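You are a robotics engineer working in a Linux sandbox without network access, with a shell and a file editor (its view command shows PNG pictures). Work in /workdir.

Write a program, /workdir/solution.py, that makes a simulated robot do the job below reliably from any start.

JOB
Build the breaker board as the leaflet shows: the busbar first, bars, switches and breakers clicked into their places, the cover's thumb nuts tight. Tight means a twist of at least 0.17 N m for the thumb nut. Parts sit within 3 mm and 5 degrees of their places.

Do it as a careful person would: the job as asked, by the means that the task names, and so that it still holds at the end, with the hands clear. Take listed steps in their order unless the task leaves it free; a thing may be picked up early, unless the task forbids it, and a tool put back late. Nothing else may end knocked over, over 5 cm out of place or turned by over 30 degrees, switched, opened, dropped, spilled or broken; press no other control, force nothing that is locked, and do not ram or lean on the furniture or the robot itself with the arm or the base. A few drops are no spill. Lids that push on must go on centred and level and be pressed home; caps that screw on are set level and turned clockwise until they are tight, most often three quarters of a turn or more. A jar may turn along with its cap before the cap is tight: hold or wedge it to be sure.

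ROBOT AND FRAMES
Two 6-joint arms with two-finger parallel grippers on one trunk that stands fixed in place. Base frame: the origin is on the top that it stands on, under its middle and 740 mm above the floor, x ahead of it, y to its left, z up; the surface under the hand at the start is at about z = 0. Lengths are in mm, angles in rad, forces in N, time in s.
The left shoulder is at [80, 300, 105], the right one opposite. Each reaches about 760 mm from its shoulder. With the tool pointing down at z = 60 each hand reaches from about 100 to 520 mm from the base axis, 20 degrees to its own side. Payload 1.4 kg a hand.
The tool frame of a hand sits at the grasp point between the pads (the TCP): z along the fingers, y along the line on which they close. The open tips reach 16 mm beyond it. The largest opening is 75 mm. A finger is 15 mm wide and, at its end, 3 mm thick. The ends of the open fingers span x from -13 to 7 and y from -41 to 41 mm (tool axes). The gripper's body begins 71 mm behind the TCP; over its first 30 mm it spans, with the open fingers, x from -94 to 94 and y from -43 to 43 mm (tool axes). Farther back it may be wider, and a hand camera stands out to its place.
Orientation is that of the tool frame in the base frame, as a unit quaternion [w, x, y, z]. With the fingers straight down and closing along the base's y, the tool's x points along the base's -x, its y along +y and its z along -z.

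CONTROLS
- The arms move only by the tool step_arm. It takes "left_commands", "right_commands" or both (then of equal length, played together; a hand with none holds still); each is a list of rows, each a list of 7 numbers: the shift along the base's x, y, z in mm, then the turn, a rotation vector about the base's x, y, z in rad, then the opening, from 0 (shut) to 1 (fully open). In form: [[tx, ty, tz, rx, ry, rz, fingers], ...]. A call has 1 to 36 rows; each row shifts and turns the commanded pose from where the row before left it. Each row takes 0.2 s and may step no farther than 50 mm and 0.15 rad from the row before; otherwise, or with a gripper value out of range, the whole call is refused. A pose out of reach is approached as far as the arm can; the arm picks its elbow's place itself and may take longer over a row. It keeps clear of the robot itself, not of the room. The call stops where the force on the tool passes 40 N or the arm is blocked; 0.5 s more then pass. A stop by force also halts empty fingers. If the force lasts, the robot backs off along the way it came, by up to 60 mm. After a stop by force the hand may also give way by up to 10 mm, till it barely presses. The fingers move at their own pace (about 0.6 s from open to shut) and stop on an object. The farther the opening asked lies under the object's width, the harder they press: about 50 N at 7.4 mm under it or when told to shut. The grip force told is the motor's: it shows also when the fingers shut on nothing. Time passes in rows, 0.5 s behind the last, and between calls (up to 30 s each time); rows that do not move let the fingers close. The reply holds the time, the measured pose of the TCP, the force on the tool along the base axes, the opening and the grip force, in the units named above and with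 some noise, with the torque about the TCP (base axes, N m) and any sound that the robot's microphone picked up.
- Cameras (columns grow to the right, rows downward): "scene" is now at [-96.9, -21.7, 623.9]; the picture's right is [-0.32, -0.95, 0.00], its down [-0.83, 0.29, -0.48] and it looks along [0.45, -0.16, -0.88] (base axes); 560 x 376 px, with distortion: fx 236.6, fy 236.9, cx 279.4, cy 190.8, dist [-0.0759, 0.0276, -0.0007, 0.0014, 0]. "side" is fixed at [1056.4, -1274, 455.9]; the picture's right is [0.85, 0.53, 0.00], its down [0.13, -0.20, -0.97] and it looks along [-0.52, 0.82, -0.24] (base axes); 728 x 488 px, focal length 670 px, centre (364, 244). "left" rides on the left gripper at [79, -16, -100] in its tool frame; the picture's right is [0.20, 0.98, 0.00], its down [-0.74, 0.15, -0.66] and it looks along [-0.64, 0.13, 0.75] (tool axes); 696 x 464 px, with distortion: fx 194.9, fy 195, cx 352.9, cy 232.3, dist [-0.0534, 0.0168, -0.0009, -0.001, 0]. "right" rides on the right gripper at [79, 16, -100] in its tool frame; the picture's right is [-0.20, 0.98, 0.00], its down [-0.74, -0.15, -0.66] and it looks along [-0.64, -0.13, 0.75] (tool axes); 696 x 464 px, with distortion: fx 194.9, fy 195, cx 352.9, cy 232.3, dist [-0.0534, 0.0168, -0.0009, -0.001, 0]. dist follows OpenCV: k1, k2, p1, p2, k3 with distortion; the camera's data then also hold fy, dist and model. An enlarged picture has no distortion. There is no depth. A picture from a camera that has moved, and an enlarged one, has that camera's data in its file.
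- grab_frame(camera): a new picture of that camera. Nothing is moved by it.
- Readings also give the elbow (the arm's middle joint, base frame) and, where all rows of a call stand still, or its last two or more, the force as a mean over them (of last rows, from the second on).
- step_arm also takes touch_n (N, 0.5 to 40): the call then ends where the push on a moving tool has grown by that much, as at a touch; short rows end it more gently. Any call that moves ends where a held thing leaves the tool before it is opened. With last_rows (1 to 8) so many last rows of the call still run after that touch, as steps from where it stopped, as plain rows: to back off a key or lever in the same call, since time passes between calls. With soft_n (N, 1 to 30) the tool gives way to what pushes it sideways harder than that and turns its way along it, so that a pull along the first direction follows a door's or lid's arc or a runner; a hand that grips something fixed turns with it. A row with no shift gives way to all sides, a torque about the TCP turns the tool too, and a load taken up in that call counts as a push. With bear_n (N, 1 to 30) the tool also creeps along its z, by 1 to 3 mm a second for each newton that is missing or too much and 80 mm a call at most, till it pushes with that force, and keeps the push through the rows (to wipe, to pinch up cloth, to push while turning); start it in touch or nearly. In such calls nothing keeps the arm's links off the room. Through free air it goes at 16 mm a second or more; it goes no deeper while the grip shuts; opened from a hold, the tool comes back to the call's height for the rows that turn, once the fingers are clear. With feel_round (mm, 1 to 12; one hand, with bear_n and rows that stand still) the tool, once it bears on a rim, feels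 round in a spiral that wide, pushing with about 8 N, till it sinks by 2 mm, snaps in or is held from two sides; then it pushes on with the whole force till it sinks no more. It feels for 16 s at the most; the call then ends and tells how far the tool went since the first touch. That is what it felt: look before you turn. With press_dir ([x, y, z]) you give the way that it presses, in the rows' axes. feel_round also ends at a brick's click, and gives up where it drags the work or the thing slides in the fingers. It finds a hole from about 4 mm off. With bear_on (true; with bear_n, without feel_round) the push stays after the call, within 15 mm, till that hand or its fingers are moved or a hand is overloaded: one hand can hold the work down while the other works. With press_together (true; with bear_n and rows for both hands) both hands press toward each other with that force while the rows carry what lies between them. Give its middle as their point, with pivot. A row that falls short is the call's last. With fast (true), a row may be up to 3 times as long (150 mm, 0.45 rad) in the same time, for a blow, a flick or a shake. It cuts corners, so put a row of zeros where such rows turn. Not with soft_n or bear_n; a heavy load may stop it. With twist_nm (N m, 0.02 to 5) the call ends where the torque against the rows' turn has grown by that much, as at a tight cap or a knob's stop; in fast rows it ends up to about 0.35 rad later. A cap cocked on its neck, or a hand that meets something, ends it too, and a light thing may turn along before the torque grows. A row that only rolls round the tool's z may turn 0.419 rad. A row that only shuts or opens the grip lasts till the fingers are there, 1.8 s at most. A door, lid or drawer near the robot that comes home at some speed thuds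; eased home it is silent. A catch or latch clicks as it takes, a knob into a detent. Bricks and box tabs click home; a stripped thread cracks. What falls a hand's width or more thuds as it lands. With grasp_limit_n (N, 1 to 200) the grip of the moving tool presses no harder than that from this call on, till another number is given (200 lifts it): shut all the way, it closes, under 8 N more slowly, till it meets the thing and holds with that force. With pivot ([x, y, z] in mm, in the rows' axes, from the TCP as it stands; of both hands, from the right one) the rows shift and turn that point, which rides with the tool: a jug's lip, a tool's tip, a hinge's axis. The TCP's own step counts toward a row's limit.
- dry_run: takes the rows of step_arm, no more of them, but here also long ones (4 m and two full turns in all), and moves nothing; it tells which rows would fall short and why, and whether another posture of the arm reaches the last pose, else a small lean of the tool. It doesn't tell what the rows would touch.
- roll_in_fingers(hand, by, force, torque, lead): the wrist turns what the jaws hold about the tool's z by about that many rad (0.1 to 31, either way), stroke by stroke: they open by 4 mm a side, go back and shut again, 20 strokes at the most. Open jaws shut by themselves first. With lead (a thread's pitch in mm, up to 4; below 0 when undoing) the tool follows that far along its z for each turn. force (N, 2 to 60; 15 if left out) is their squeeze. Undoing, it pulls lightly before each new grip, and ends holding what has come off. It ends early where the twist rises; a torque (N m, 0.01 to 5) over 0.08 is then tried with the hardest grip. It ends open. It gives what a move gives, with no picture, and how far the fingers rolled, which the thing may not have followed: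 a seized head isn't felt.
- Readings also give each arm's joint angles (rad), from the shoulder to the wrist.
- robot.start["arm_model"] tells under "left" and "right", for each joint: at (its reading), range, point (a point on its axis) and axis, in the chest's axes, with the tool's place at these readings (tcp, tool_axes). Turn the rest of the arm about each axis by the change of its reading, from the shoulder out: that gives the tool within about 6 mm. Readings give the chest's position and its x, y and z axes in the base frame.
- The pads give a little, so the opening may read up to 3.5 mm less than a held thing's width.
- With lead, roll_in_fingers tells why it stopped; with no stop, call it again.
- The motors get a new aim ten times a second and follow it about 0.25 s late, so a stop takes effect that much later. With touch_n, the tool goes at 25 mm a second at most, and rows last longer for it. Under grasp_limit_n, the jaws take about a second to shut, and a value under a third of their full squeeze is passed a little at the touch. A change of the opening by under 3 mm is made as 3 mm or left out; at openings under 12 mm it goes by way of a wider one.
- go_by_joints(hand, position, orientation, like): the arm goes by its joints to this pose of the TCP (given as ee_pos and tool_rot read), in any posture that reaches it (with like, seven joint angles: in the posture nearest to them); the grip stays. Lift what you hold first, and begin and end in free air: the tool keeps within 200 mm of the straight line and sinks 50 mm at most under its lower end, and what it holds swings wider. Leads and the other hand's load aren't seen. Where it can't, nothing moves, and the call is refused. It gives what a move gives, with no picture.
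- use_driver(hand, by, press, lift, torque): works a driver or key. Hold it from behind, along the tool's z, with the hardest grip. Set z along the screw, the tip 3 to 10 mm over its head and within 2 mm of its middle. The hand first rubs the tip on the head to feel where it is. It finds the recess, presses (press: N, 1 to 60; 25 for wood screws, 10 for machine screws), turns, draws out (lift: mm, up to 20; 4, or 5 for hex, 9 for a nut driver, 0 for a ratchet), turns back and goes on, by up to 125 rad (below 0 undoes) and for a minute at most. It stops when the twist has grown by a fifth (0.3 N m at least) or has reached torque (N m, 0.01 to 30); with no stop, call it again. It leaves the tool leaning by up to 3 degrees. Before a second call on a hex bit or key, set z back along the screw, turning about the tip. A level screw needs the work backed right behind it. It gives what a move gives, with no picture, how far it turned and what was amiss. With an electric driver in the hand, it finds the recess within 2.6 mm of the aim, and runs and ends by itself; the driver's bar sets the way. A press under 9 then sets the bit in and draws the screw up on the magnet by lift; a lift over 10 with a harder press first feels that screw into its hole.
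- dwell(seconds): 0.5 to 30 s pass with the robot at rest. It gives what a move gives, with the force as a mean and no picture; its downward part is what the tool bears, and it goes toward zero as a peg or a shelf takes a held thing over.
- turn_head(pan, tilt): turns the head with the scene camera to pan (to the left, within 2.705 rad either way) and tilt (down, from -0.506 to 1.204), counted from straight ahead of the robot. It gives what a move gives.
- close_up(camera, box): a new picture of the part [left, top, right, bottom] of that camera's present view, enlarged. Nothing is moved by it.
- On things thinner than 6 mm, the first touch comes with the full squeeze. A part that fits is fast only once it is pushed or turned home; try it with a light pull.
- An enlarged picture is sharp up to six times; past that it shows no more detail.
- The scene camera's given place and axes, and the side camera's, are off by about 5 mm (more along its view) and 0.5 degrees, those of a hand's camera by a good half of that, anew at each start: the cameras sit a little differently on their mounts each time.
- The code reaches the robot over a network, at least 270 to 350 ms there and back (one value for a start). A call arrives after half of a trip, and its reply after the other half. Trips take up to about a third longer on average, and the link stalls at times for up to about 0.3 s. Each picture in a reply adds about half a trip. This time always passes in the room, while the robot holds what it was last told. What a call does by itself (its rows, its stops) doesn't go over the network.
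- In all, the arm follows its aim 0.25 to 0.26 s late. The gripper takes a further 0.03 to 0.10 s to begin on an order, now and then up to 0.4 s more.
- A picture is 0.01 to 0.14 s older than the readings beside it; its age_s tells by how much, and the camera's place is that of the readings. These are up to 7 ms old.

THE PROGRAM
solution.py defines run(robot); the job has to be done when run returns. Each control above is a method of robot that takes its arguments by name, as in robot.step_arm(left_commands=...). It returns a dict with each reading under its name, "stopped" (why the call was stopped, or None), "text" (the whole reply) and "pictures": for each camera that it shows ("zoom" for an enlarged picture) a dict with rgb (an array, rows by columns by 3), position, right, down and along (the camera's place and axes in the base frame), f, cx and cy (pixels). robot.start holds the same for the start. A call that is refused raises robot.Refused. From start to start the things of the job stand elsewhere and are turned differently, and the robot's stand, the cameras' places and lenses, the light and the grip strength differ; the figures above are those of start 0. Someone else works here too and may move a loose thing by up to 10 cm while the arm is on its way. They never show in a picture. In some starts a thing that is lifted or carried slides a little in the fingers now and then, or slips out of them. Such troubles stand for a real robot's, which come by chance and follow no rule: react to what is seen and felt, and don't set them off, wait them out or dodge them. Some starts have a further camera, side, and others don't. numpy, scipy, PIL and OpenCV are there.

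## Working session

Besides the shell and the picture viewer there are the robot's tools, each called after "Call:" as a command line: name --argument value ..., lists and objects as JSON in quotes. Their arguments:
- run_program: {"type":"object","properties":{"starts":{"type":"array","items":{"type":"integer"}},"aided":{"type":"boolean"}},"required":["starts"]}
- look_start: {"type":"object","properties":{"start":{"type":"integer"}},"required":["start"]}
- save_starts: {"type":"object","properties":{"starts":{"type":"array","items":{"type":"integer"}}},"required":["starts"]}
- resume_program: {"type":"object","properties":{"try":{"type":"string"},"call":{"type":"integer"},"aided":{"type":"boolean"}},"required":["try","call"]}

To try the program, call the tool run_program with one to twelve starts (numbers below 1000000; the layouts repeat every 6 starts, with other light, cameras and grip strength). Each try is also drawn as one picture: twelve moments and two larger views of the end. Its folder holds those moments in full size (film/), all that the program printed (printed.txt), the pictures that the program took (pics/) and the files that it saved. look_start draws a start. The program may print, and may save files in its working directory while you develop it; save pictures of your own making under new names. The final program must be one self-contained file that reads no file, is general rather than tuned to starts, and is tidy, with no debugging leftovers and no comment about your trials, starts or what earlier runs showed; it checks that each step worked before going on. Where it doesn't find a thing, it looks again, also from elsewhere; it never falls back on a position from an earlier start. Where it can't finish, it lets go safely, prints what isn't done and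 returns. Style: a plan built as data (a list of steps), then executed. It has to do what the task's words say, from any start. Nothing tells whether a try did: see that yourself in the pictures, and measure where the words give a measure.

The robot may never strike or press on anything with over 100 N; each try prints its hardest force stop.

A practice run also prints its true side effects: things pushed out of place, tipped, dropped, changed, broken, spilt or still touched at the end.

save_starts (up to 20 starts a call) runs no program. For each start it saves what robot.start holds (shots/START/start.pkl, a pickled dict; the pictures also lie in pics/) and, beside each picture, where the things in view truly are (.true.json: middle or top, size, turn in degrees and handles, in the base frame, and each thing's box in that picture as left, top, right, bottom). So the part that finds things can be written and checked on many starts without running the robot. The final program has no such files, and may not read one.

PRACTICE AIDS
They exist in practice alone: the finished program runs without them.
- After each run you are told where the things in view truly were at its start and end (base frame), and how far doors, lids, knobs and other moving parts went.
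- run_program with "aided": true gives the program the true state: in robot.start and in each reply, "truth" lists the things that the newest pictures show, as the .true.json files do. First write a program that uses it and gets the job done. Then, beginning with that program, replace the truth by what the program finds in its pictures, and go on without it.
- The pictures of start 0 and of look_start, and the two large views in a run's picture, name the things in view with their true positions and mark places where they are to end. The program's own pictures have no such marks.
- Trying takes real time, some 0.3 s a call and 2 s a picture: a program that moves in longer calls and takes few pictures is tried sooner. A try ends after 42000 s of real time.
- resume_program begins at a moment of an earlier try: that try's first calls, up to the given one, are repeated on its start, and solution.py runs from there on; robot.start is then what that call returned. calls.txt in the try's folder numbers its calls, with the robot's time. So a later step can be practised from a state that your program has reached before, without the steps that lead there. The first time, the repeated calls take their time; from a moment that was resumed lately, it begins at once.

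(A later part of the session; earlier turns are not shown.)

```bash
cd /workdir && cat src/e_arm.py
```

```text
# ---------------------------------------------------------------- arms

FRICTION = vec(7, 23, 19, 16, 17, 17) / 1000       # how far each joint trails its command, rad
STIFFNESS = vec(80, 85, 72, 10, 10, 10) * 1000     # N mm / rad
FULL_OPENING = 75.0


class Trouble(Exception):
    """A step cannot be done this way."""


def tool_reading(reply, side):
    w, x, y, z = reply[side + '_tool_rot']
    return pose(Rotation.from_quat([x, y, z, w]).as_matrix(), reply[side + '_ee_pos'])


def zoom_on(robot, camera, view, points, most):
    """An enlarged picture of the part of a view that holds these points."""
    pixels = view.project(points)
    size = vec(view.width, view.height)
    half = size / 2 * min(1.0, max(1 / most, (np.ptp(pixels, axis=0) / size).max()))
    middle = np.clip((pixels.min(0) + pixels.max(0)) / 2, half, size - half)
    frame = [float(v) for v in (*np.maximum(middle - half, 0), *np.minimum(middle + half, size))]
    zoom = View(robot.close_up(camera=camera, box=frame)['pictures']['zoom'])
    zoom.T = view.T @ inv(view.told) @ zoom.told
    return zoom


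def panorama(robot, camera, T=None):
    """All that a camera sees, put together from nine enlarged pictures."""
    frame = View(robot.grab_frame(camera=camera)['pictures'][camera])
    tiles = []
    for i, j in sorted(itertools.product(range(3), repeat=2), key=lambda ij: abs(ij[0] - 1) + abs(ij[1] - 1)):
        part = (0.32 * vec(i, j, i, j) + (0, 0, 0.36, 0.36)) * ([frame.width, frame.height] * 2)
        tiles.append(robot.close_up(camera=camera, box=[float(v) for v in part.round(1)])['pictures']['zoom'])
    view = stitched(tiles)
    if T is not None:
        view.T = T @ inv(frame.told) @ view.told
    return view


class Arm:
    """One arm. It learns from its camera how its readings err, and leads its joints through their friction."""

    def __init__(self, robot, side):
        self.robot, self.side = robot, side
        self.chain = Chain(robot.start['arm_model'][side], vec(*robot.start['chest position']))
        self.mount = inv(tool_reading(robot.start, side)) @ View(robot.start['pictures'][side]).told
        self.errors = np.zeros(15)                  # six joints, the base's shift, the tool's shift and turn
        self.spread = np.diag(np.r_[[0.015, 0.015, 0.015, 0.04, 0.04, 0.04], [8, 8, 2], np.zeros(6)] ** 2)
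        self.lag = np.zeros(6)                      # command less reading, joint by joint
        self.grip = FULL_OPENING
        self.held, self.grasp, self.width_held = None, None, 0.0
        self.heard = ''
        self.q = None
        self.read(robot.start)
        self.forget(1.0)
        self.home = self.q.copy()

    def read(self, reply):
        coarse = vec(*reply[self.side + '_joint angles'])[Chain.USED]
        T, J = self.chain.jacobian(coarse)
        fine = J[:3] * 0.0003 ** 2
        miss = vec(*reply[self.side + '_ee_pos']) - T[:3, 3]
        q = coarse + fine.T @ np.linalg.solve(fine @ J[:3].T + 0.1 ** 2 * np.eye(3), miss)
        if self.q is not None:
            self.forget(np.abs(q - self.q).max())
        self.q, self.stopped = q, reply.get('stopped')
        self.force = vec(*reply.get(self.side + '_mean force', reply[self.side + '_wrist_force']))
        self.torque = vec(*reply[self.side + '_torque'])
        self.opening = reply[self.side + '_width']
        if self.held:
            self.held.T = self.tool() @ self.held.in_hand

    def forget(self, turned):
        """What was learned about the tool's local error fades as the joints turn."""
        keep = math.exp(-turned / 0.6 - 0.01)
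        fade = np.r_[np.ones(9), np.full(6, keep)]
        self.errors *= fade
        self.spread *= np.outer(fade, fade)
        self.spread[9:, 9:] += (1 - keep ** 2) * doubt(1.5, 0.5)

    def tool(self, q=None):
        """Where the tool truly is."""
        T = self.chain.forward((self.q if q is None else q) + self.errors[:6])
        return moved(T, self.errors[6:9] + self.errors[9:12], self.errors[12:])

    def angles(self, T, near=None):
        """The readings at which the tool truly has the pose T."""
        bare = moved(T, -self.errors[6:9] - self.errors[9:12], -self.errors[12:])
        q = self.chain.inverse(bare, None if near is None else near + self.errors[:6])
        return None if q is None else q - self.errors[:6]

    def influence(self, point):
        """How the errors shift and turn a point that rides with the tool."""
        T, J = self.chain.jacobian(self.q + self.errors[:6])
        carry = np.eye(6)
        carry[:3, 3:] = -skew(point - T[:3, 3])
        return carry @ np.hstack([J, np.eye(6)[:, :3], np.eye(6)])

    def hold(self, thing, grasp):
        self.held, self.grasp, self.width_held = thing, grasp, self.opening
        thing.in_hand = inv(self.tool()) @ thing.T

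    def bodies(self):
        T = self.tool()
        return [(fingers_shape(round(self.opening)), T), (palm_shape(self.side), T)]

    def skeleton(self, q):
        """Points along the links, from the shoulder to the fingers."""
        T, points, _ = self.chain.links(q)
        joints = np.vstack([points[1:5], T[:3, 3]])
        return np.linspace(joints[:-1], joints[1:], 7).reshape(-1, 3)

    def room(self, T, near=None):
        """How far from their limits the joints are at a pose of the tool; below 0 where it is out of reach."""
        return self.chain.room(self.angles(T, near))

    def inward(self, T):
        return unit((self.chain.points[0] - T[:3, 3]) * (1, 1, 0))

    def lifted(self, T, height):
        """The pose so much higher; at the edge of its reach the hand comes inward as well."""
        poses = [moved(T, height * (UP + share * self.inward(T))) for share in (0, 0.5, 1, 1.5)]
        return next((P for P in poses if self.room(P) > 0.02), poses[-1])

    def snap(self, *regions, most=4):
        """A picture from the hand, and an enlarged one of each set of points."""
        view = View(self.robot.grab_frame(camera=self.side)['pictures'][self.side], self.tool() @ self.mount)
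        return [view] + [zoom_on(self.robot, self.side, view, points, most) for points in regions]

    def play(self, aims, grips=None, rest=1, free=True, **options):
        """Commands these joint angles one after the other."""
        before, aim = self.q, self.q + self.lag
        grips = [self.grip] * len(aims) if grips is None else grips
        rows, T = [], self.chain.forward(aim)
        for aim, self.grip in zip(aims, grips):
            goal = self.chain.forward(aim)
            d, w = gap(T, goal)
            count = int(max(np.linalg.norm(d) / 48, np.linalg.norm(w) / 0.145)) + 1
            rows += [[*map(float, d / count), *map(float, w / count), self.grip / FULL_OPENING]] * count
            T = goal
        rows += [[0.0] * 6 + [self.grip / FULL_OPENING]] * rest
        for first in range(0, len(rows), 36):
            reply = self.robot.step_arm(**{self.side + '_commands': rows[first:first + 36]}, **options)
            self.read(reply)
            self.heard += str(reply.get('heard', ''))
            if self.stopped:
                self.lag = np.zeros(6)
            if self.held and self.opening < self.width_held - 3:
                self.held = None
                raise Trouble('a part has slipped out of the fingers')
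            if self.stopped:
                return
        self.lag = aim - self.q
        if free:
            slid = np.clip((self.q - before) / 0.01, -1, 1) * (self.lag * (self.q - before) > 0)
            self.lag = np.clip(self.lag + 0.5 * np.abs(slid) * (np.sign(slid) * FRICTION - self.lag),
                               -1.2 * FRICTION, 1.2 * FRICTION)

    def deflection(self, force=(0, 0, 0), torque=(0, 0, 0)):
        """How far the commands must lead the joints for the tool to exert this force (N) and torque (N m)."""
        return self.chain.jacobian(self.q)[1].T @ np.r_[force, 1000 * np.asarray(torque)] / STIFFNESS

    def lead(self, route):
        """Commands for a route of joint angles, each ahead of its joint by the friction."""
        lag, last, aims = np.clip(self.lag, -FRICTION, FRICTION), self.q.copy(), []
        for q in route:
            moving = np.abs(q - last) > 0.002
            lag = np.where(moving, 0.9 * FRICTION * np.sign(q - last), lag)
            last = np.where(moving, q, last)
            aims.append(last + lag)
        return aims

    def line(self, goal, step):
        """The joint angles along a straight line from the tool to the goal."""
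        here, q, route = self.tool(), self.q, []
        d, w = gap(here, goal)
        count = int(max(np.linalg.norm(d), 300 * np.linalg.norm(w)) / step) + 1
        for k in range(count):
            q = self.angles(between(here, goal, (k + 1) / count), q)
            if self.chain.room(q) < 0:
                raise Trouble('out of reach')
            route.append(q)
        return route

    def slide(self, goal, step=12, **options):
        self.play(self.lead(self.line(goal, step)), **options)

    def squeeze(self, opening, **options):
        self.play([self.q + self.lag], [min(opening, FULL_OPENING)], rest=2, **options)

    def tipped(self, q, rise):
        """The angles q with the shoulder alone turned so that the tool rises by so many mm."""
        rate = self.chain.jacobian(q)[1][2, 1]
        return q + np.eye(6)[1] * rise / rate

    def dip(self, depth, push=4.0):
        """Lowers the tool by the shoulder alone, which keeps its line best, till it is down or is pushed back."""
        goal = self.tool()[2, 3] - depth
        for _ in range(4):
            step, lag = self.tipped(self.q, goal - self.tool()[2, 3]) - self.q, 0.2 * self.lag
            lag[1] = max(FRICTION[1], self.lag[1] * np.sign(step[1])) * np.sign(step[1])
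            rows = int(self.tool()[2, 3] - goal) // 2 + 1
            self.play([self.q + lag + step * (k + 1) / rows for k in range(rows)], rest=2, free=False)
            if self.tool()[2, 3] < goal + 1 or self.force[2] > push or self.stopped:
                break

    def press(self, force):
        self.play([self.q + self.deflection(force=-force * UP)], rest=2, free=False)

    def twist(self, torque):
        """Twists clockwise about the upright; returns the torque that it meets."""
        lead = self.deflection(torque=-torque * UP)
        self.play([self.q + lead + FRICTION * np.clip(lead / 0.01, -1, 1)], rest=3, free=False)
        return self.torque[2]

    def relax(self):
        self.play(np.linspace(self.q + self.lag, self.q, 7)[1:], rest=2)

    def latched(self):
        """Whether a click has been heard, and no sound of a catch letting go since."""
        return self.heard.rfind('snap') > self.heard.rfind('pop')

    def line_up(self, goal, weights, above):
        """Settles so far above a goal that a dip will take the tool through it."""
        q = self.angles(goal, self.q)
        if self.chain.room(q) < 0:
            raise Trouble('out of reach')
        hover = self.tool(self.tipped(q, above))
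        d, w = gap(self.tool(), hover)
        if np.linalg.norm(d) > 4 or np.linalg.norm(w) > 0.03:
            self.slide(hover, 6)
        swing = self.chain.jacobian(q)[1][:, 1]
        level = np.eye(6) - np.outer(swing / swing[2], np.eye(6)[2])
        return self.settle(hover, np.vstack([weights @ level, np.eye(6)[2] / (0.7 * above)]))

    def settle(self, goal, weights, tries=10):
        """Nudges as few joints as it takes till the weighted miss from the goal is small; tells whether it is."""
        for _ in range(tries):
            miss = weights @ np.concatenate(gap(self.tool(), goal))
            if np.linalg.norm(miss) < 1:
                return True
            J = weights @ self.chain.jacobian(self.q + self.errors[:6])[1]
            options = []
            for chosen in itertools.product((0, 1), repeat=6):
                A = J * chosen
                step = np.linalg.solve(A.T @ A + 100 * np.eye(6), A.T @ miss)
                scatter = 0.0015 ** 2 * (A * A).sum()
                options.append((((miss - A @ step) ** 2).sum() + scatter, chosen, step))
            _, chosen, step = min(options[1:], key=lambda option: option[0])
            way = np.sign(step)
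            ahead = np.maximum(self.lag * way, 0.8 * FRICTION)
            self.play([self.q + np.where(chosen, step + way * ahead, 0.2 * self.lag)])
        return np.linalg.norm(weights @ np.concatenate(gap(self.tool(), goal))) < 1


def tolerance(tool, frame, shifts, turns):
    """Weights for a miss of the tool, from what a frame that rides with it may be off: mm and degrees, own axes."""
    carry = np.eye(6)
    carry[:3, 3:] = -skew(frame[:3, 3] - tool[:3, 3])
    own = np.kron(np.eye(2), frame[:3, :3].T)
    return np.diag(1 / np.r_[np.ones(3) * shifts, np.radians(np.ones(3) * turns)]) @ own @ carry
```

```bash
cd /workdir && cat src/h_hand.py
```

```text
# ---------------------------------------------------------------- taking things and putting them down

def park(world, arm):
    if np.abs(arm.q - arm.home).max() > 0.1:
        travel(world, arm, arm.home)


def go(world, arm, tool):
    """Brings one hand to a pose, with the other one out of its way."""
    for other in world.arms:
        if other is not arm:
            park(world, other)
    travel(world, arm, arm.angles(tool))


def sight_neighbours(world, arm, view, point, *leave_out):
    for other in world.loose:
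        if other not in leave_out and other.shape.distance(apply(inv(other.T), [point]))[0] < 70:
            world.sight(arm, [view], other)


def inspect(world, arm, thing):
    views = arm.snap(*thing.regions(12))
    if not world.sight(arm, views, thing):
        raise Trouble(f'the {thing.kind.name} is not where it was')
    return views


def pick(world, thing, option):
    arm, grasp = option.arm, option.grasp
    thing.T = option.start
    tool = lambda back: thing.T @ grasp.T @ shift(0, 0, -back)
    arm.grip = min(FULL_OPENING, grasp.width + JAW_PLAY)
    go(world, arm, tool(APPROACH))
    views = inspect(world, arm, thing)
    if thing.kind.folds == 1 and way_round(views[0], thing.shape, thing.T, world.hiding(thing)) < -0.15:
        thing.T = thing.T @ turn(0, 0, math.pi)
        raise Trouble(f'the {thing.kind.name} stands the other way round')
    sight_neighbours(world, arm, views[0], apply(tool(0), (0, 0, FINGERTIP)), thing)
    arm.slide(tool(22))
    inspect(world, arm, thing)
    arm.slide(tool(0), 6)
    arm.settle(tool(0), tolerance(tool(0), tool(0), (1.5, 1, 1.2), (1.5, 2, 1.5)), 8)
    log('  at grasp', d6(tool(0), arm.tool()), arm.force)  #DBG
    arm.squeeze(0)
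    if not -3.5 < arm.opening - grasp.width < 3:
        raise Trouble(f'the fingers missed the {thing.kind.name}')
    arm.hold(thing, grasp)
    arm.slide(arm.lifted(arm.tool(), 25), 8)
    aligned = thing.T @ turn(grasp.lean, 0, 0)
    if not world.sight_held(arm, arm.snap(*thing.regions(8)), 1.5, [aligned] if grasp.lean else ()):
        raise Trouble(f'the {thing.kind.name} does not sit well in the fingers')
    log('  in hand', d6(inv(grasp.T), thing.in_hand), arm.opening)  #DBG


def let_go(arm, play):
    """Opens the fingers by so much and draws them off the thing."""
    arm.held = None
    arm.squeeze(arm.opening + play)
    back = arm.tool() @ shift(0, 0, -25)
    arm.slide(back if arm.room(back, arm.q) > 0.01 else arm.lifted(arm.tool(), 25), 8)


def put_down(world, arm, place):
    thing = arm.held
    tool = lambda height: moved(place, height * UP) @ inv(thing.in_hand)
    go(world, arm, arm.lifted(tool(0), 22))
    views = arm.snap(*thing.regions(8))
    world.sight_held(arm, views, 1.5)
    sight_neighbours(world, arm, views[0], place[:3, 3], thing)
    arm.slide(tool(4), 6)
    arm.dip(7, 2.5)
    log('  put down', d6(place, thing.T), arm.force)  #DBG
    thing.rest_at(levelled(thing.T), 3, 2)
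    arm.relax()
    let_go(arm, JAW_PLAY)
    inspect(world, arm, thing)
    thing.rest_at(levelled(thing.T), 4, 1.5)


# ---------------------------------------------------------------- putting parts into their places

TRIAL_OFFSETS = [(0, 0), (0, 0), (0, 0.9), (0, -0.9), (0.9, 0), (-0.9, 0),
                 (1.1, 1.1), (-1.1, -1.1), (1.1, -1.1), (-1.1, 1.1)]
NUT_TWIST = 0.45


def sight_board(world, arm, views):
    """Measures where the hand is, by the board and by the cover if that is on."""
    for thing in world.fixed:
        if thing.kind.name == 'cover':
            world.sight(arm, views[:1], thing)
    if not world.sight(arm, views, world.board):
        raise Trouble('the board is not seen from the hand')


def look(world, arm, slip=0.4):
    """Measures the board and the held part in the same pictures."""
    views = arm.snap(*arm.held.regions(14))
    sight_board(world, arm, views)
    if not (world.sight_held(arm, views, slip) or world.sight_held(arm, views, 4)):
        raise Trouble('the part is not seen in the fingers')


def height_over(seat, thing):
    """How far the higher end of a part is above its seat."""
    return apply(inv(seat) @ thing.T, [(a * thing.shape.high[0], 0, 0) for a in (-1, 1)])[:, 2].max()


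def lower_in(world, arm, seat, gates, offset):
    """Takes the held part down through each tight spot, lining it up just above; tells whether it got through."""
    thing = arm.held
    turns = (1.2, min(1.5, 50 / thing.shape.high[0]), min(0.5, 30 / thing.shape.high[0]))
    for gate, bottom in zip(gates, [min(a - 3, b + 3) for a, b in zip(gates, gates[1:])] + [-2]):
        through = lambda: height_over(seat, thing) < gate - (3.5 if thing.shape.radius < 25 else min(1.5, gate / 8))
        if through():
            continue
        entry = seat @ shift(*offset, gate)
        for again in (True, False):
            tool = entry @ inv(thing.in_hand)
            lined = arm.line_up(tool, tolerance(tool, entry, (0.4, 0.4, 9), turns), 4 if gate == gates[0] else 2.5)
            log('  lined', lined, d6(seat, thing.T))  #DBG
            if again:
                look(world, arm)
        arm.dip(height_over(seat, thing) - bottom)
        look(world, arm)
        log('  dipped', d6(seat, thing.T), arm.force)  #DBG
        if not through():
            return False
    return True


def press(arm, most):
    """Pushes the held part down harder and harder; tells whether it clicked."""
    for force in range(10, most + 1, 5):
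        if arm.latched() or arm.stopped:
            break
        arm.press(force)
        log('  press', force, arm.force, arm.torque)  #DBG
    arm.relax()
    return arm.latched()


def lay(world, arm, seat, attempt):
    press(arm, 30)
    return True


def click(world, arm, seat, attempt):
    return press(arm, 40 if attempt == 0 else 55)


def rest(world, arm, seat, attempt):
    press(arm, 10)
    return True


def stroke(world, arm, nut, seat, tilt):
    """The joint angles along the longest clockwise turn of the hand round a nut."""
    out = -arm.inward(seat)
    frame = flat_pose(*seat[:2, 3], math.atan2(out[1], out[0]), seat[2, 3])
    hold, others = Grasp((0, 0, 7), NUT_WIDTH, 0, tilt, 0, 0).T, world.bodies(nut)
    halves = [], []
    for way, route in zip((1, -1), halves):
        for angle in np.arange(17) * 0.1 * way:
            tool = frame @ turn(0, 0, angle) @ hold
            q = arm.angles(tool, route[-1] if route else None)
            if arm.chain.room(q) < 0.1 or nearness(palm_shape(arm.side), tool, others, 15) < 15:
                break
            route.append(q)
    return halves[0][:0:-1] + halves[1]


def screw(world, arm, seat, attempt):
    """Runs the nut down, stroke by stroke, with a grip so light that it slips before the thread can suffer."""
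    nut = arm.held
    press(arm, 10)
    strokes = [stroke(world, arm, nut, seat, tilt) for tilt in (0, 10, 20, 30)]
    route = next(s for s in strokes if len(s) >= max(map(len, strokes)) - 2)
    if len(route) < 5:
        raise Trouble('there is no room to turn the nut')
    arm.held, turned = None, 0.0
    nut.T = seat @ shift(0, 0, 3)
    place = lambda: int(np.argmin([np.abs(q - arm.q).max() for q in route]))
    while turned < 7 * math.tau:
        arm.squeeze(NUT_WIDTH + 12)
        arm.play(arm.lead(route[place()::-1]))
        if np.abs(arm.q - route[0]).max() > 0.05:
            raise Trouble('the hand is caught at the nut')
        if turned == 0:
            sight_board(world, arm, arm.snap())
        arm.squeeze(NUT_WIDTH - 3)
        log('  grip', arm.opening, arm.tool()[:3, 3] - seat[:3, 3])  #DBG
        if arm.opening < NUT_WIDTH - 2:
            raise Trouble('the nut is not on its stud')
        arm.play(arm.lead(route[1:]), free=False, twist_nm=0.25)
        turned += 0.1 * max(place(), 3)
        log('  turned', round(turned, 1), arm.force, np.round(100 * arm.torque), arm.tool()[:3, 3] - seat[:3, 3])  #DBG
        if (arm.stopped or arm.torque[2] > 0.2) and min(arm.twist(NUT_TWIST) for _ in range(2)) > 0.6 * NUT_TWIST:
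            log('  tight', np.round(100 * arm.torque))  #DBG
            arm.relax()
            return True
    raise Trouble('the nut does not get tight')


def range_error(arm, seat, gate):
    """A small part's distance from the camera is unsure; resting on its gate shows how far off that puts it."""
    eye, part = apply(inv(seat), [(arm.tool() @ arm.mount)[:3, 3], arm.held.T[:3, 3]])
    return np.clip((part - eye)[:2] * (part[2] - gate) / (part - eye)[2], -2, 2)


def install(world, arm, step, seat):
    thing = arm.held
    over = lambda aside, height: seat @ shift(aside, 0, height) @ inv(thing.in_hand)
    go(world, arm, over(2 * step.aside, step.rise))
    look(world, arm, 1.5)
    arm.slide(over(step.aside, step.gates[0] + 7), 6)
    arm.heard, aim = '', vec(step.aside / 15, 0)
    for attempt, offset in enumerate(TRIAL_OFFSETS):
        look(world, arm)
        if not lower_in(world, arm, seat, step.gates, aim + offset):
            if thing.shape.radius < 25:
                aim = range_error(arm, seat, step.gates[0])
        elif step.fasten(world, arm, seat, attempt):
            thing.T, thing.cov = seat, doubt(1.2, (0.5, 0.5, 0.5 if thing.kind.folds < 3 else 12))
            let_go(arm, 7)
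            return
        arm.slide(moved(arm.tool(), 5 * UP))
    raise Trouble(f'the {thing.kind.name} does not go in')


def check_seat(world, arm, thing, seat):
    views = arm.snap(*thing.regions(14))
    sight_board(world, arm, views)
    if not world.sight(arm, views, thing):
        raise Trouble(f'the {thing.kind.name} is not seen in its place')
    d, w = gap(seat, thing.T)
    w = w[:2] if thing.kind.folds > 2 else w
    log('  seated', thing.kind.name, d6(seat, thing.T))  #DBG
    if np.linalg.norm(d) > 3 or np.linalg.norm(w) > math.radians(5):
        raise Trouble(f'the {thing.kind.name} does not sit in its place')
```

```bash
cd /workdir && cat src/i_job.py src/g_plan.py
```

```text
# ---------------------------------------------------------------- the job

Step = collections.namedtuple('Step', 'part place rise aside gates fasten')

# place: on the board. rise, aside: where the part comes from. gates: heights over the place where it gets tight.
PLAN = [
    Step('busbar', (0, -36.4, 4), 40, 0, (10,), lay),
    Step('blue neutral bar', (-48, 64, 18), 30, 0, (4,), click),
    Step('green earth bar', (48, 64, 18), 30, 0, (4,), click),
    Step('black main switch', (-72, 0, 25.5), 32, 5, (4.7,), click),
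    Step('orange safety switch', (-36, 0, 25.5), 32, 6, (4.7,), click),
    Step('red breaker', (-9, 0, 25.5), 32, 6, (4.7,), click),
    Step('yellow breaker', (9, 0, 25.5), 32, 6, (4.7,), click),
    Step('yellow breaker', (27, 0, 25.5), 32, 6, (4.7,), click),
    Step('blue breaker', (45, 0, 25.5), 32, 6, (4.7,), click),
    Step('blue breaker', (63, 0, 25.5), 32, 6, (4.7,), click),
    Step('green breaker', (81, 0, 25.5), 32, 4, (16.2, 4.7), click),
    Step('cover', (0, 0, 12.2), 100, 0, (18.5, 13.4, 9.8), rest),
    Step('thumb nut', (-102, -62, 76.5), 30, 0, (11.5,), screw),
    Step('thumb nut', (102, 62, 76.5), 30, 0, (11.5,), screw),
]
ATTEMPTS = 8


def choose(world, step):
    """The part to take next and its move: into its place if that goes well, else to a handier spot."""
    things = [t for t in world.loose if t.kind.name == step.part]
    if not things:
        raise Trouble(f'no {step.part} is in sight')
    options = fittings(world, things[0], world.board.T @ shift(*step.place), step.rise)
    if not options:
        raise Trouble(f'the place of the {step.part} cannot be reached')
    moves = [(direct_move(world, t, options), t, True) for t in things]
    moves = [m for m in moves if m[0]]
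    if not any(move.cost < options[0].cost + 5 or thing.shifted for move, thing, _ in moves):
        shifts = [(shifting_move(world, t, options[0]), t, False) for t in things]
        moves += [(move._replace(cost=move.cost + 2), thing, False) for move, thing, _ in shifts if move]
    if not moves:
        raise Trouble(f'the {step.part} cannot be grasped')
    return min(moves, key=lambda m: m[0].cost)


def carry_out(world, step):
    for _ in range(4):
        move, thing, direct = choose(world, step)
        log('MOVE', step.part, thing.T[:2, 3], describe(move), 'direct' if direct else move.end[:2, 3])  #DBG
        world.mishaps.append((move.arm.side, move.start @ move.grasp.T))
        pick(world, thing, move)
        world.mishaps[-1] = (move.arm.side, move.end @ move.grasp.T)
        if direct:
            install(world, move.arm, step, move.end)
            check_seat(world, move.arm, thing, move.end)
            world.build_in(thing, step.place, thing.kind.name.endswith(('switch', 'breaker')))
        else:
            thing.shifted = True
            put_down(world, move.arm, move.end)
        world.mishaps.pop()
        if direct:
            return
    raise Trouble(f'the {step.part} cannot be brought within reach')


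def recover(world):
    """Puts down what is held, takes both hands out of the way and looks over the table again."""
    for arm in world.arms:
        if np.abs(arm.q - arm.home).max() > 0.1:
            if not arm.held:
                arm.squeeze(max(arm.grip, arm.opening + 7))
            arm.slide(arm.lifted(arm.tool(), 25))
        if arm.held:
            hold = Option(0.0, arm, arm.grasp, None, None)
            put_down(world, arm, setting_down(world, arm.held, [hold]).end)
        park(world, arm)
    world.survey()


def execute(world, plan):
    """Does the steps in their order; returns those that are left undone, and why."""
    for done, step in enumerate(plan):
        for attempt in range(ATTEMPTS):
            try:
                if attempt:
                    recover(world)
                checkpoint(step)  #DBG
                carry_out(world, step)
                break
            except (Trouble, world.robot.Refused) as trouble:
                log('TROUBLE', trouble)  #DBG
                reason = trouble
        else:
            return plan[done:], reason
    return [], None


def prepare(world):
    for arm in world.arms:
        world.find_mount(arm)
    right = world.arms[0]
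    right.play(right.lead(np.linspace(right.q, right.home, 12)[1:]))
    world.survey()
    option = fittings(world, Thing(KINDS['red breaker'], world.board.T, 0, 0), world.board.T @ shift(0, 0, 25), 40)[0]
    go(world, option.arm, moved(option.end @ option.grasp.T, 35 * UP))
    world.sight(option.arm, option.arm.snap(), world.board)


def run(robot):
    world = World(robot, [step.part for step in PLAN])
    prepare(world)
    execute(world, PLAN)
    for arm in world.arms:
        park(world, arm)


# ---------------------------------------------------------------- finding grasps, free places and ways

APPROACH = 45.0
JAW_PLAY = 16.0


def nearness(shape, T, bodies, enough):
    """The distance from a posed shape to the bodies and to the table, up to 'enough'."""
    for other, at in bodies:
        enough = separation(shape, T, other, at, enough)
    return enough


def height_of(shape, T):
    return apply(T, shape.skin)[:, 2].min()


def shortfall(value, least, ample):
    """A cost that grows from 0 to 4 as a margin shrinks from ample to the least that will do."""
    return math.inf if value < least else 4 * max(0.0, (ample - value) / (ample - least))


def posture_cost(world, arm, q, tool):
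    """How near a posture comes to the other arm at rest, and to poses at which something has gone wrong."""
    other = next(a for a in world.arms if a is not arm)
    apart = np.linalg.norm(arm.skeleton(q)[:, None] - other.skeleton(other.home), axis=2).min()
    misses = [gap(tool, T) for side, T in world.mishaps if side == arm.side]
    return shortfall(apart, 165, 200) + sum(3 for d, w in misses if np.linalg.norm(d) < 30 and np.linalg.norm(w) < 0.3)


def pick_cost(world, arm, thing, T, grasp):
    """How awkward it is to take the thing, or to leave it, at the pose T with this grasp."""
    tool = T @ grasp.T
    q = arm.angles(tool)
    cost = shortfall(arm.chain.room(q), 0.03, 0.15)
    if cost == math.inf:
        return cost
    back = tool @ shift(0, 0, -APPROACH)
    cost += shortfall(min(arm.room(back, q), arm.room(arm.lifted(tool, 25), q)), 0.02, 0.06)
    cost += posture_cost(world, arm, q, tool)
    if cost == math.inf:
        return cost
    others, palm = world.bodies(thing), palm_shape(arm.side)
    fingers = fingers_shape(round(grasp.width + JAW_PLAY))
    for at in (tool, back):
        cost += shortfall(nearness(fingers, at, others, 8), 2.5, 8)
        cost += shortfall(nearness(palm, at, others + [(thing.shape, T)], min(20, height_of(palm, at))), 6, 20)
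    return cost


def seat_cost(world, arm, thing, tool, width, rise):
    """How awkward it is to work at this pose of the tool, and to come down to it from so far above."""
    q, above = arm.angles(tool), moved(tool, rise * UP)
    cost = shortfall(arm.chain.room(q), 0.06, 0.25)
    if cost < math.inf:
        cost += shortfall(arm.room(above, q), 0.02, 0.1)
    if cost < math.inf:
        others = world.bodies(thing)
        cost += shortfall(nearness(palm_shape(arm.side), tool, others, 18), 6, 18)
        cost += shortfall(nearness(fingers_shape(round(width + 8)), tool, others, 0.5), 0, 0.5)
    return cost


Option = collections.namedtuple('Option', 'cost arm grasp start end')


def cheapest(options):
    return min((o for o in options if o.cost < math.inf), key=lambda o: o.cost, default=None)


def fittings(world, thing, seat, rise):
    """The arms and grasps with which a thing can be put into its place, the best first."""
    found = []
    for arm, grasp in itertools.product(world.arms, thing.kind.fitting):
        ends = [seat @ twin for twin in thing.kind.twins]
        found.append(cheapest(Option(grasp.cost + seat_cost(world, arm, thing, end @ grasp.T, grasp.width, rise),
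                                     arm, grasp, None, end) for end in ends))
    return sorted(filter(None, found), key=lambda o: o.cost)


def taking(world, thing, T, option):
    """The option with the best of the thing's like poses at T to start from."""
    return cheapest(option._replace(cost=option.cost + pick_cost(world, option.arm, thing, T @ twin, option.grasp),
                                    start=T @ twin) for twin in thing.kind.twins)


def direct_move(world, thing, options):
    best = None
    for option in options:
        if best is None or option.cost < best.cost:
            best = cheapest(filter(None, [best, taking(world, thing, thing.T, option)]))
    return best


def free_places(world, thing, near):
    """Points of the table with room for the thing, by their distance from a point."""
    places = table_grid(*WORK_AREA, MAP_CELL)[::3, ::3]
    size = np.linalg.norm(thing.shape.high[:2])
    places = places[world.elbow_room[::3, ::3] > size + 10]
    room = np.min([shape.distance(apply(inv(T), places + 8 * UP)) for shape, T in world.bodies(thing)], axis=0)
    places = places[room > thing.shape.high[:2].min() + 30]
    return places[np.argsort(np.linalg.norm(places - near, axis=1))]


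def setting_down(world, thing, holds, then=None):
    """The best hold and free place to put a thing down; 'then' is the option by which it is to be taken again."""
    best, tried = None, 0
    shoulder = (then or holds[0]).arm.chain.points[0]
    for place in free_places(world, thing, thing.T[:3, 3] * (1, 1, 0)):
        out = place - shoulder
        if not 190 < np.linalg.norm(out[:2]) < 480:
            continue
        for swing in (0, -0.5, 0.5, -1.0, 1.0, -1.5, 1.5):
            end = flat_pose(*place[:2], math.atan2(out[1], out[0]) + swing)
            cost = shortfall(nearness(thing.shape, end, world.bodies(thing), 40), 18, 40) + tried / 10
            if cost < math.inf and then:
                cost += 2 * pick_cost(world, then.arm, thing, end, then.grasp)
            for hold in holds:
                if cost + hold.cost < (best.cost if best else math.inf):
                    total = cost + hold.cost + pick_cost(world, hold.arm, thing, end, hold.grasp)
                    best = cheapest(filter(None, [best, hold._replace(cost=total, end=end)]))
        tried += 1
        if best and best.cost < holds[0].cost + tried / 10:
            break
    return best


def shifting_move(world, thing, then):
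    """A move that brings the thing to where the option 'then' can take it."""
    holds = []
    for grasp in thing.kind.moving:
        if len(holds) >= 6 and grasp.cost > holds[5].cost:
            break
        holds += filter(None, [taking(world, thing, thing.T, Option(grasp.cost, arm, grasp, None, None))
                               for arm in world.arms])
        holds.sort(key=lambda o: o.cost)
    return setting_down(world, thing, holds[:6], then) if holds else None


def clearance(world, arm, q, enough=30.0):
    """How near the hand at the angles q, and its load, come to anything."""
    T = arm.tool(q)
    moving = [(fingers_shape(round(arm.grip if arm.held is None else arm.opening)), T), (palm_shape(arm.side), T)]
    if arm.held:
        moving.append((arm.held.shape, T @ arm.held.in_hand))
    others = world.bodies(arm.held) + [body for a in world.arms if a is not arm for body in a.bodies()]
    for shape, at in moving:
        enough = nearness(shape, at, others, min(enough, height_of(shape, at)))
    return enough


def way_up(arm, q, height):
    """The joint angles on the way straight up to a height; the tool leans outward where it must."""
    T = arm.tool(q)
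    route, lean = [q], 0.0
    count = math.ceil((height - T[2, 3]) / 20)
    for k in range(count):
        while True:
            goal = moved(T, UP * (height - T[2, 3]) * (k + 1) / count, np.cross(UP, arm.inward(T)) * lean)
            q = arm.angles(goal, route[-1])
            if arm.chain.room(q) > 0.02:
                break
            lean += 0.035
            if lean > 1.0:
                return None
        route.append(q)
    return route


def way_to(world, arm, end):
    """Up, across and down to the joint angles 'end', along the lowest way that keeps clear of everything."""
    margins = [min(22, clearance(world, arm, q)) for q in (arm.q, end)]
    lowest, ways = min(arm.tool()[2, 3], arm.tool(end)[2, 3]), []
    for height in (0, 70, 95, 120, 145, 170, 200, 230, 260, 300):
        if 0 < height < lowest + 8:
            continue
        up, down = way_up(arm, arm.q, height), way_up(arm, end, height)
        if not (up and down):
            continue
        count = int(np.abs((down[-1] - up[-1]) / (0.05, 0.05, 0.07, 0.1, 0.1, 0.1)).max()) + 1
        across = list(np.linspace(up[-1], down[-1], count + 1))
        needs = [(q, min(22, margins[0] + 3 * k, margins[1] + 3 * (count - k))) for k, q in enumerate(across)]
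        needs += [(q, margin - 2) for route, margin in zip((up, down), margins) for q in route[1:-1]]
        spare = min(clearance(world, arm, q, need + 1) - need for q, need in needs)
        ways.append((spare, up[1:-1] + across + down[-2::-1]))
        if spare > -1:
            break
    spare, route = max(ways, key=lambda way: way[0], default=(-math.inf, None))
    log('   travel', arm.side, arm.tool(end)[:3, 3].round(), 'height', height, 'spare', round(spare, 1), 'margins', np.round(margins))  #DBG
    if spare < -12:
        raise Trouble('there is no free way')
    return route


def travel(world, arm, end):
    if arm.chain.room(end) < 0:
        raise Trouble('it is out of reach')
    arm.play(arm.lead(way_to(world, arm, end)))
    if arm.stopped or np.abs(arm.q - end).max() > 0.06:
        raise Trouble('the arm was stopped on its way')
```

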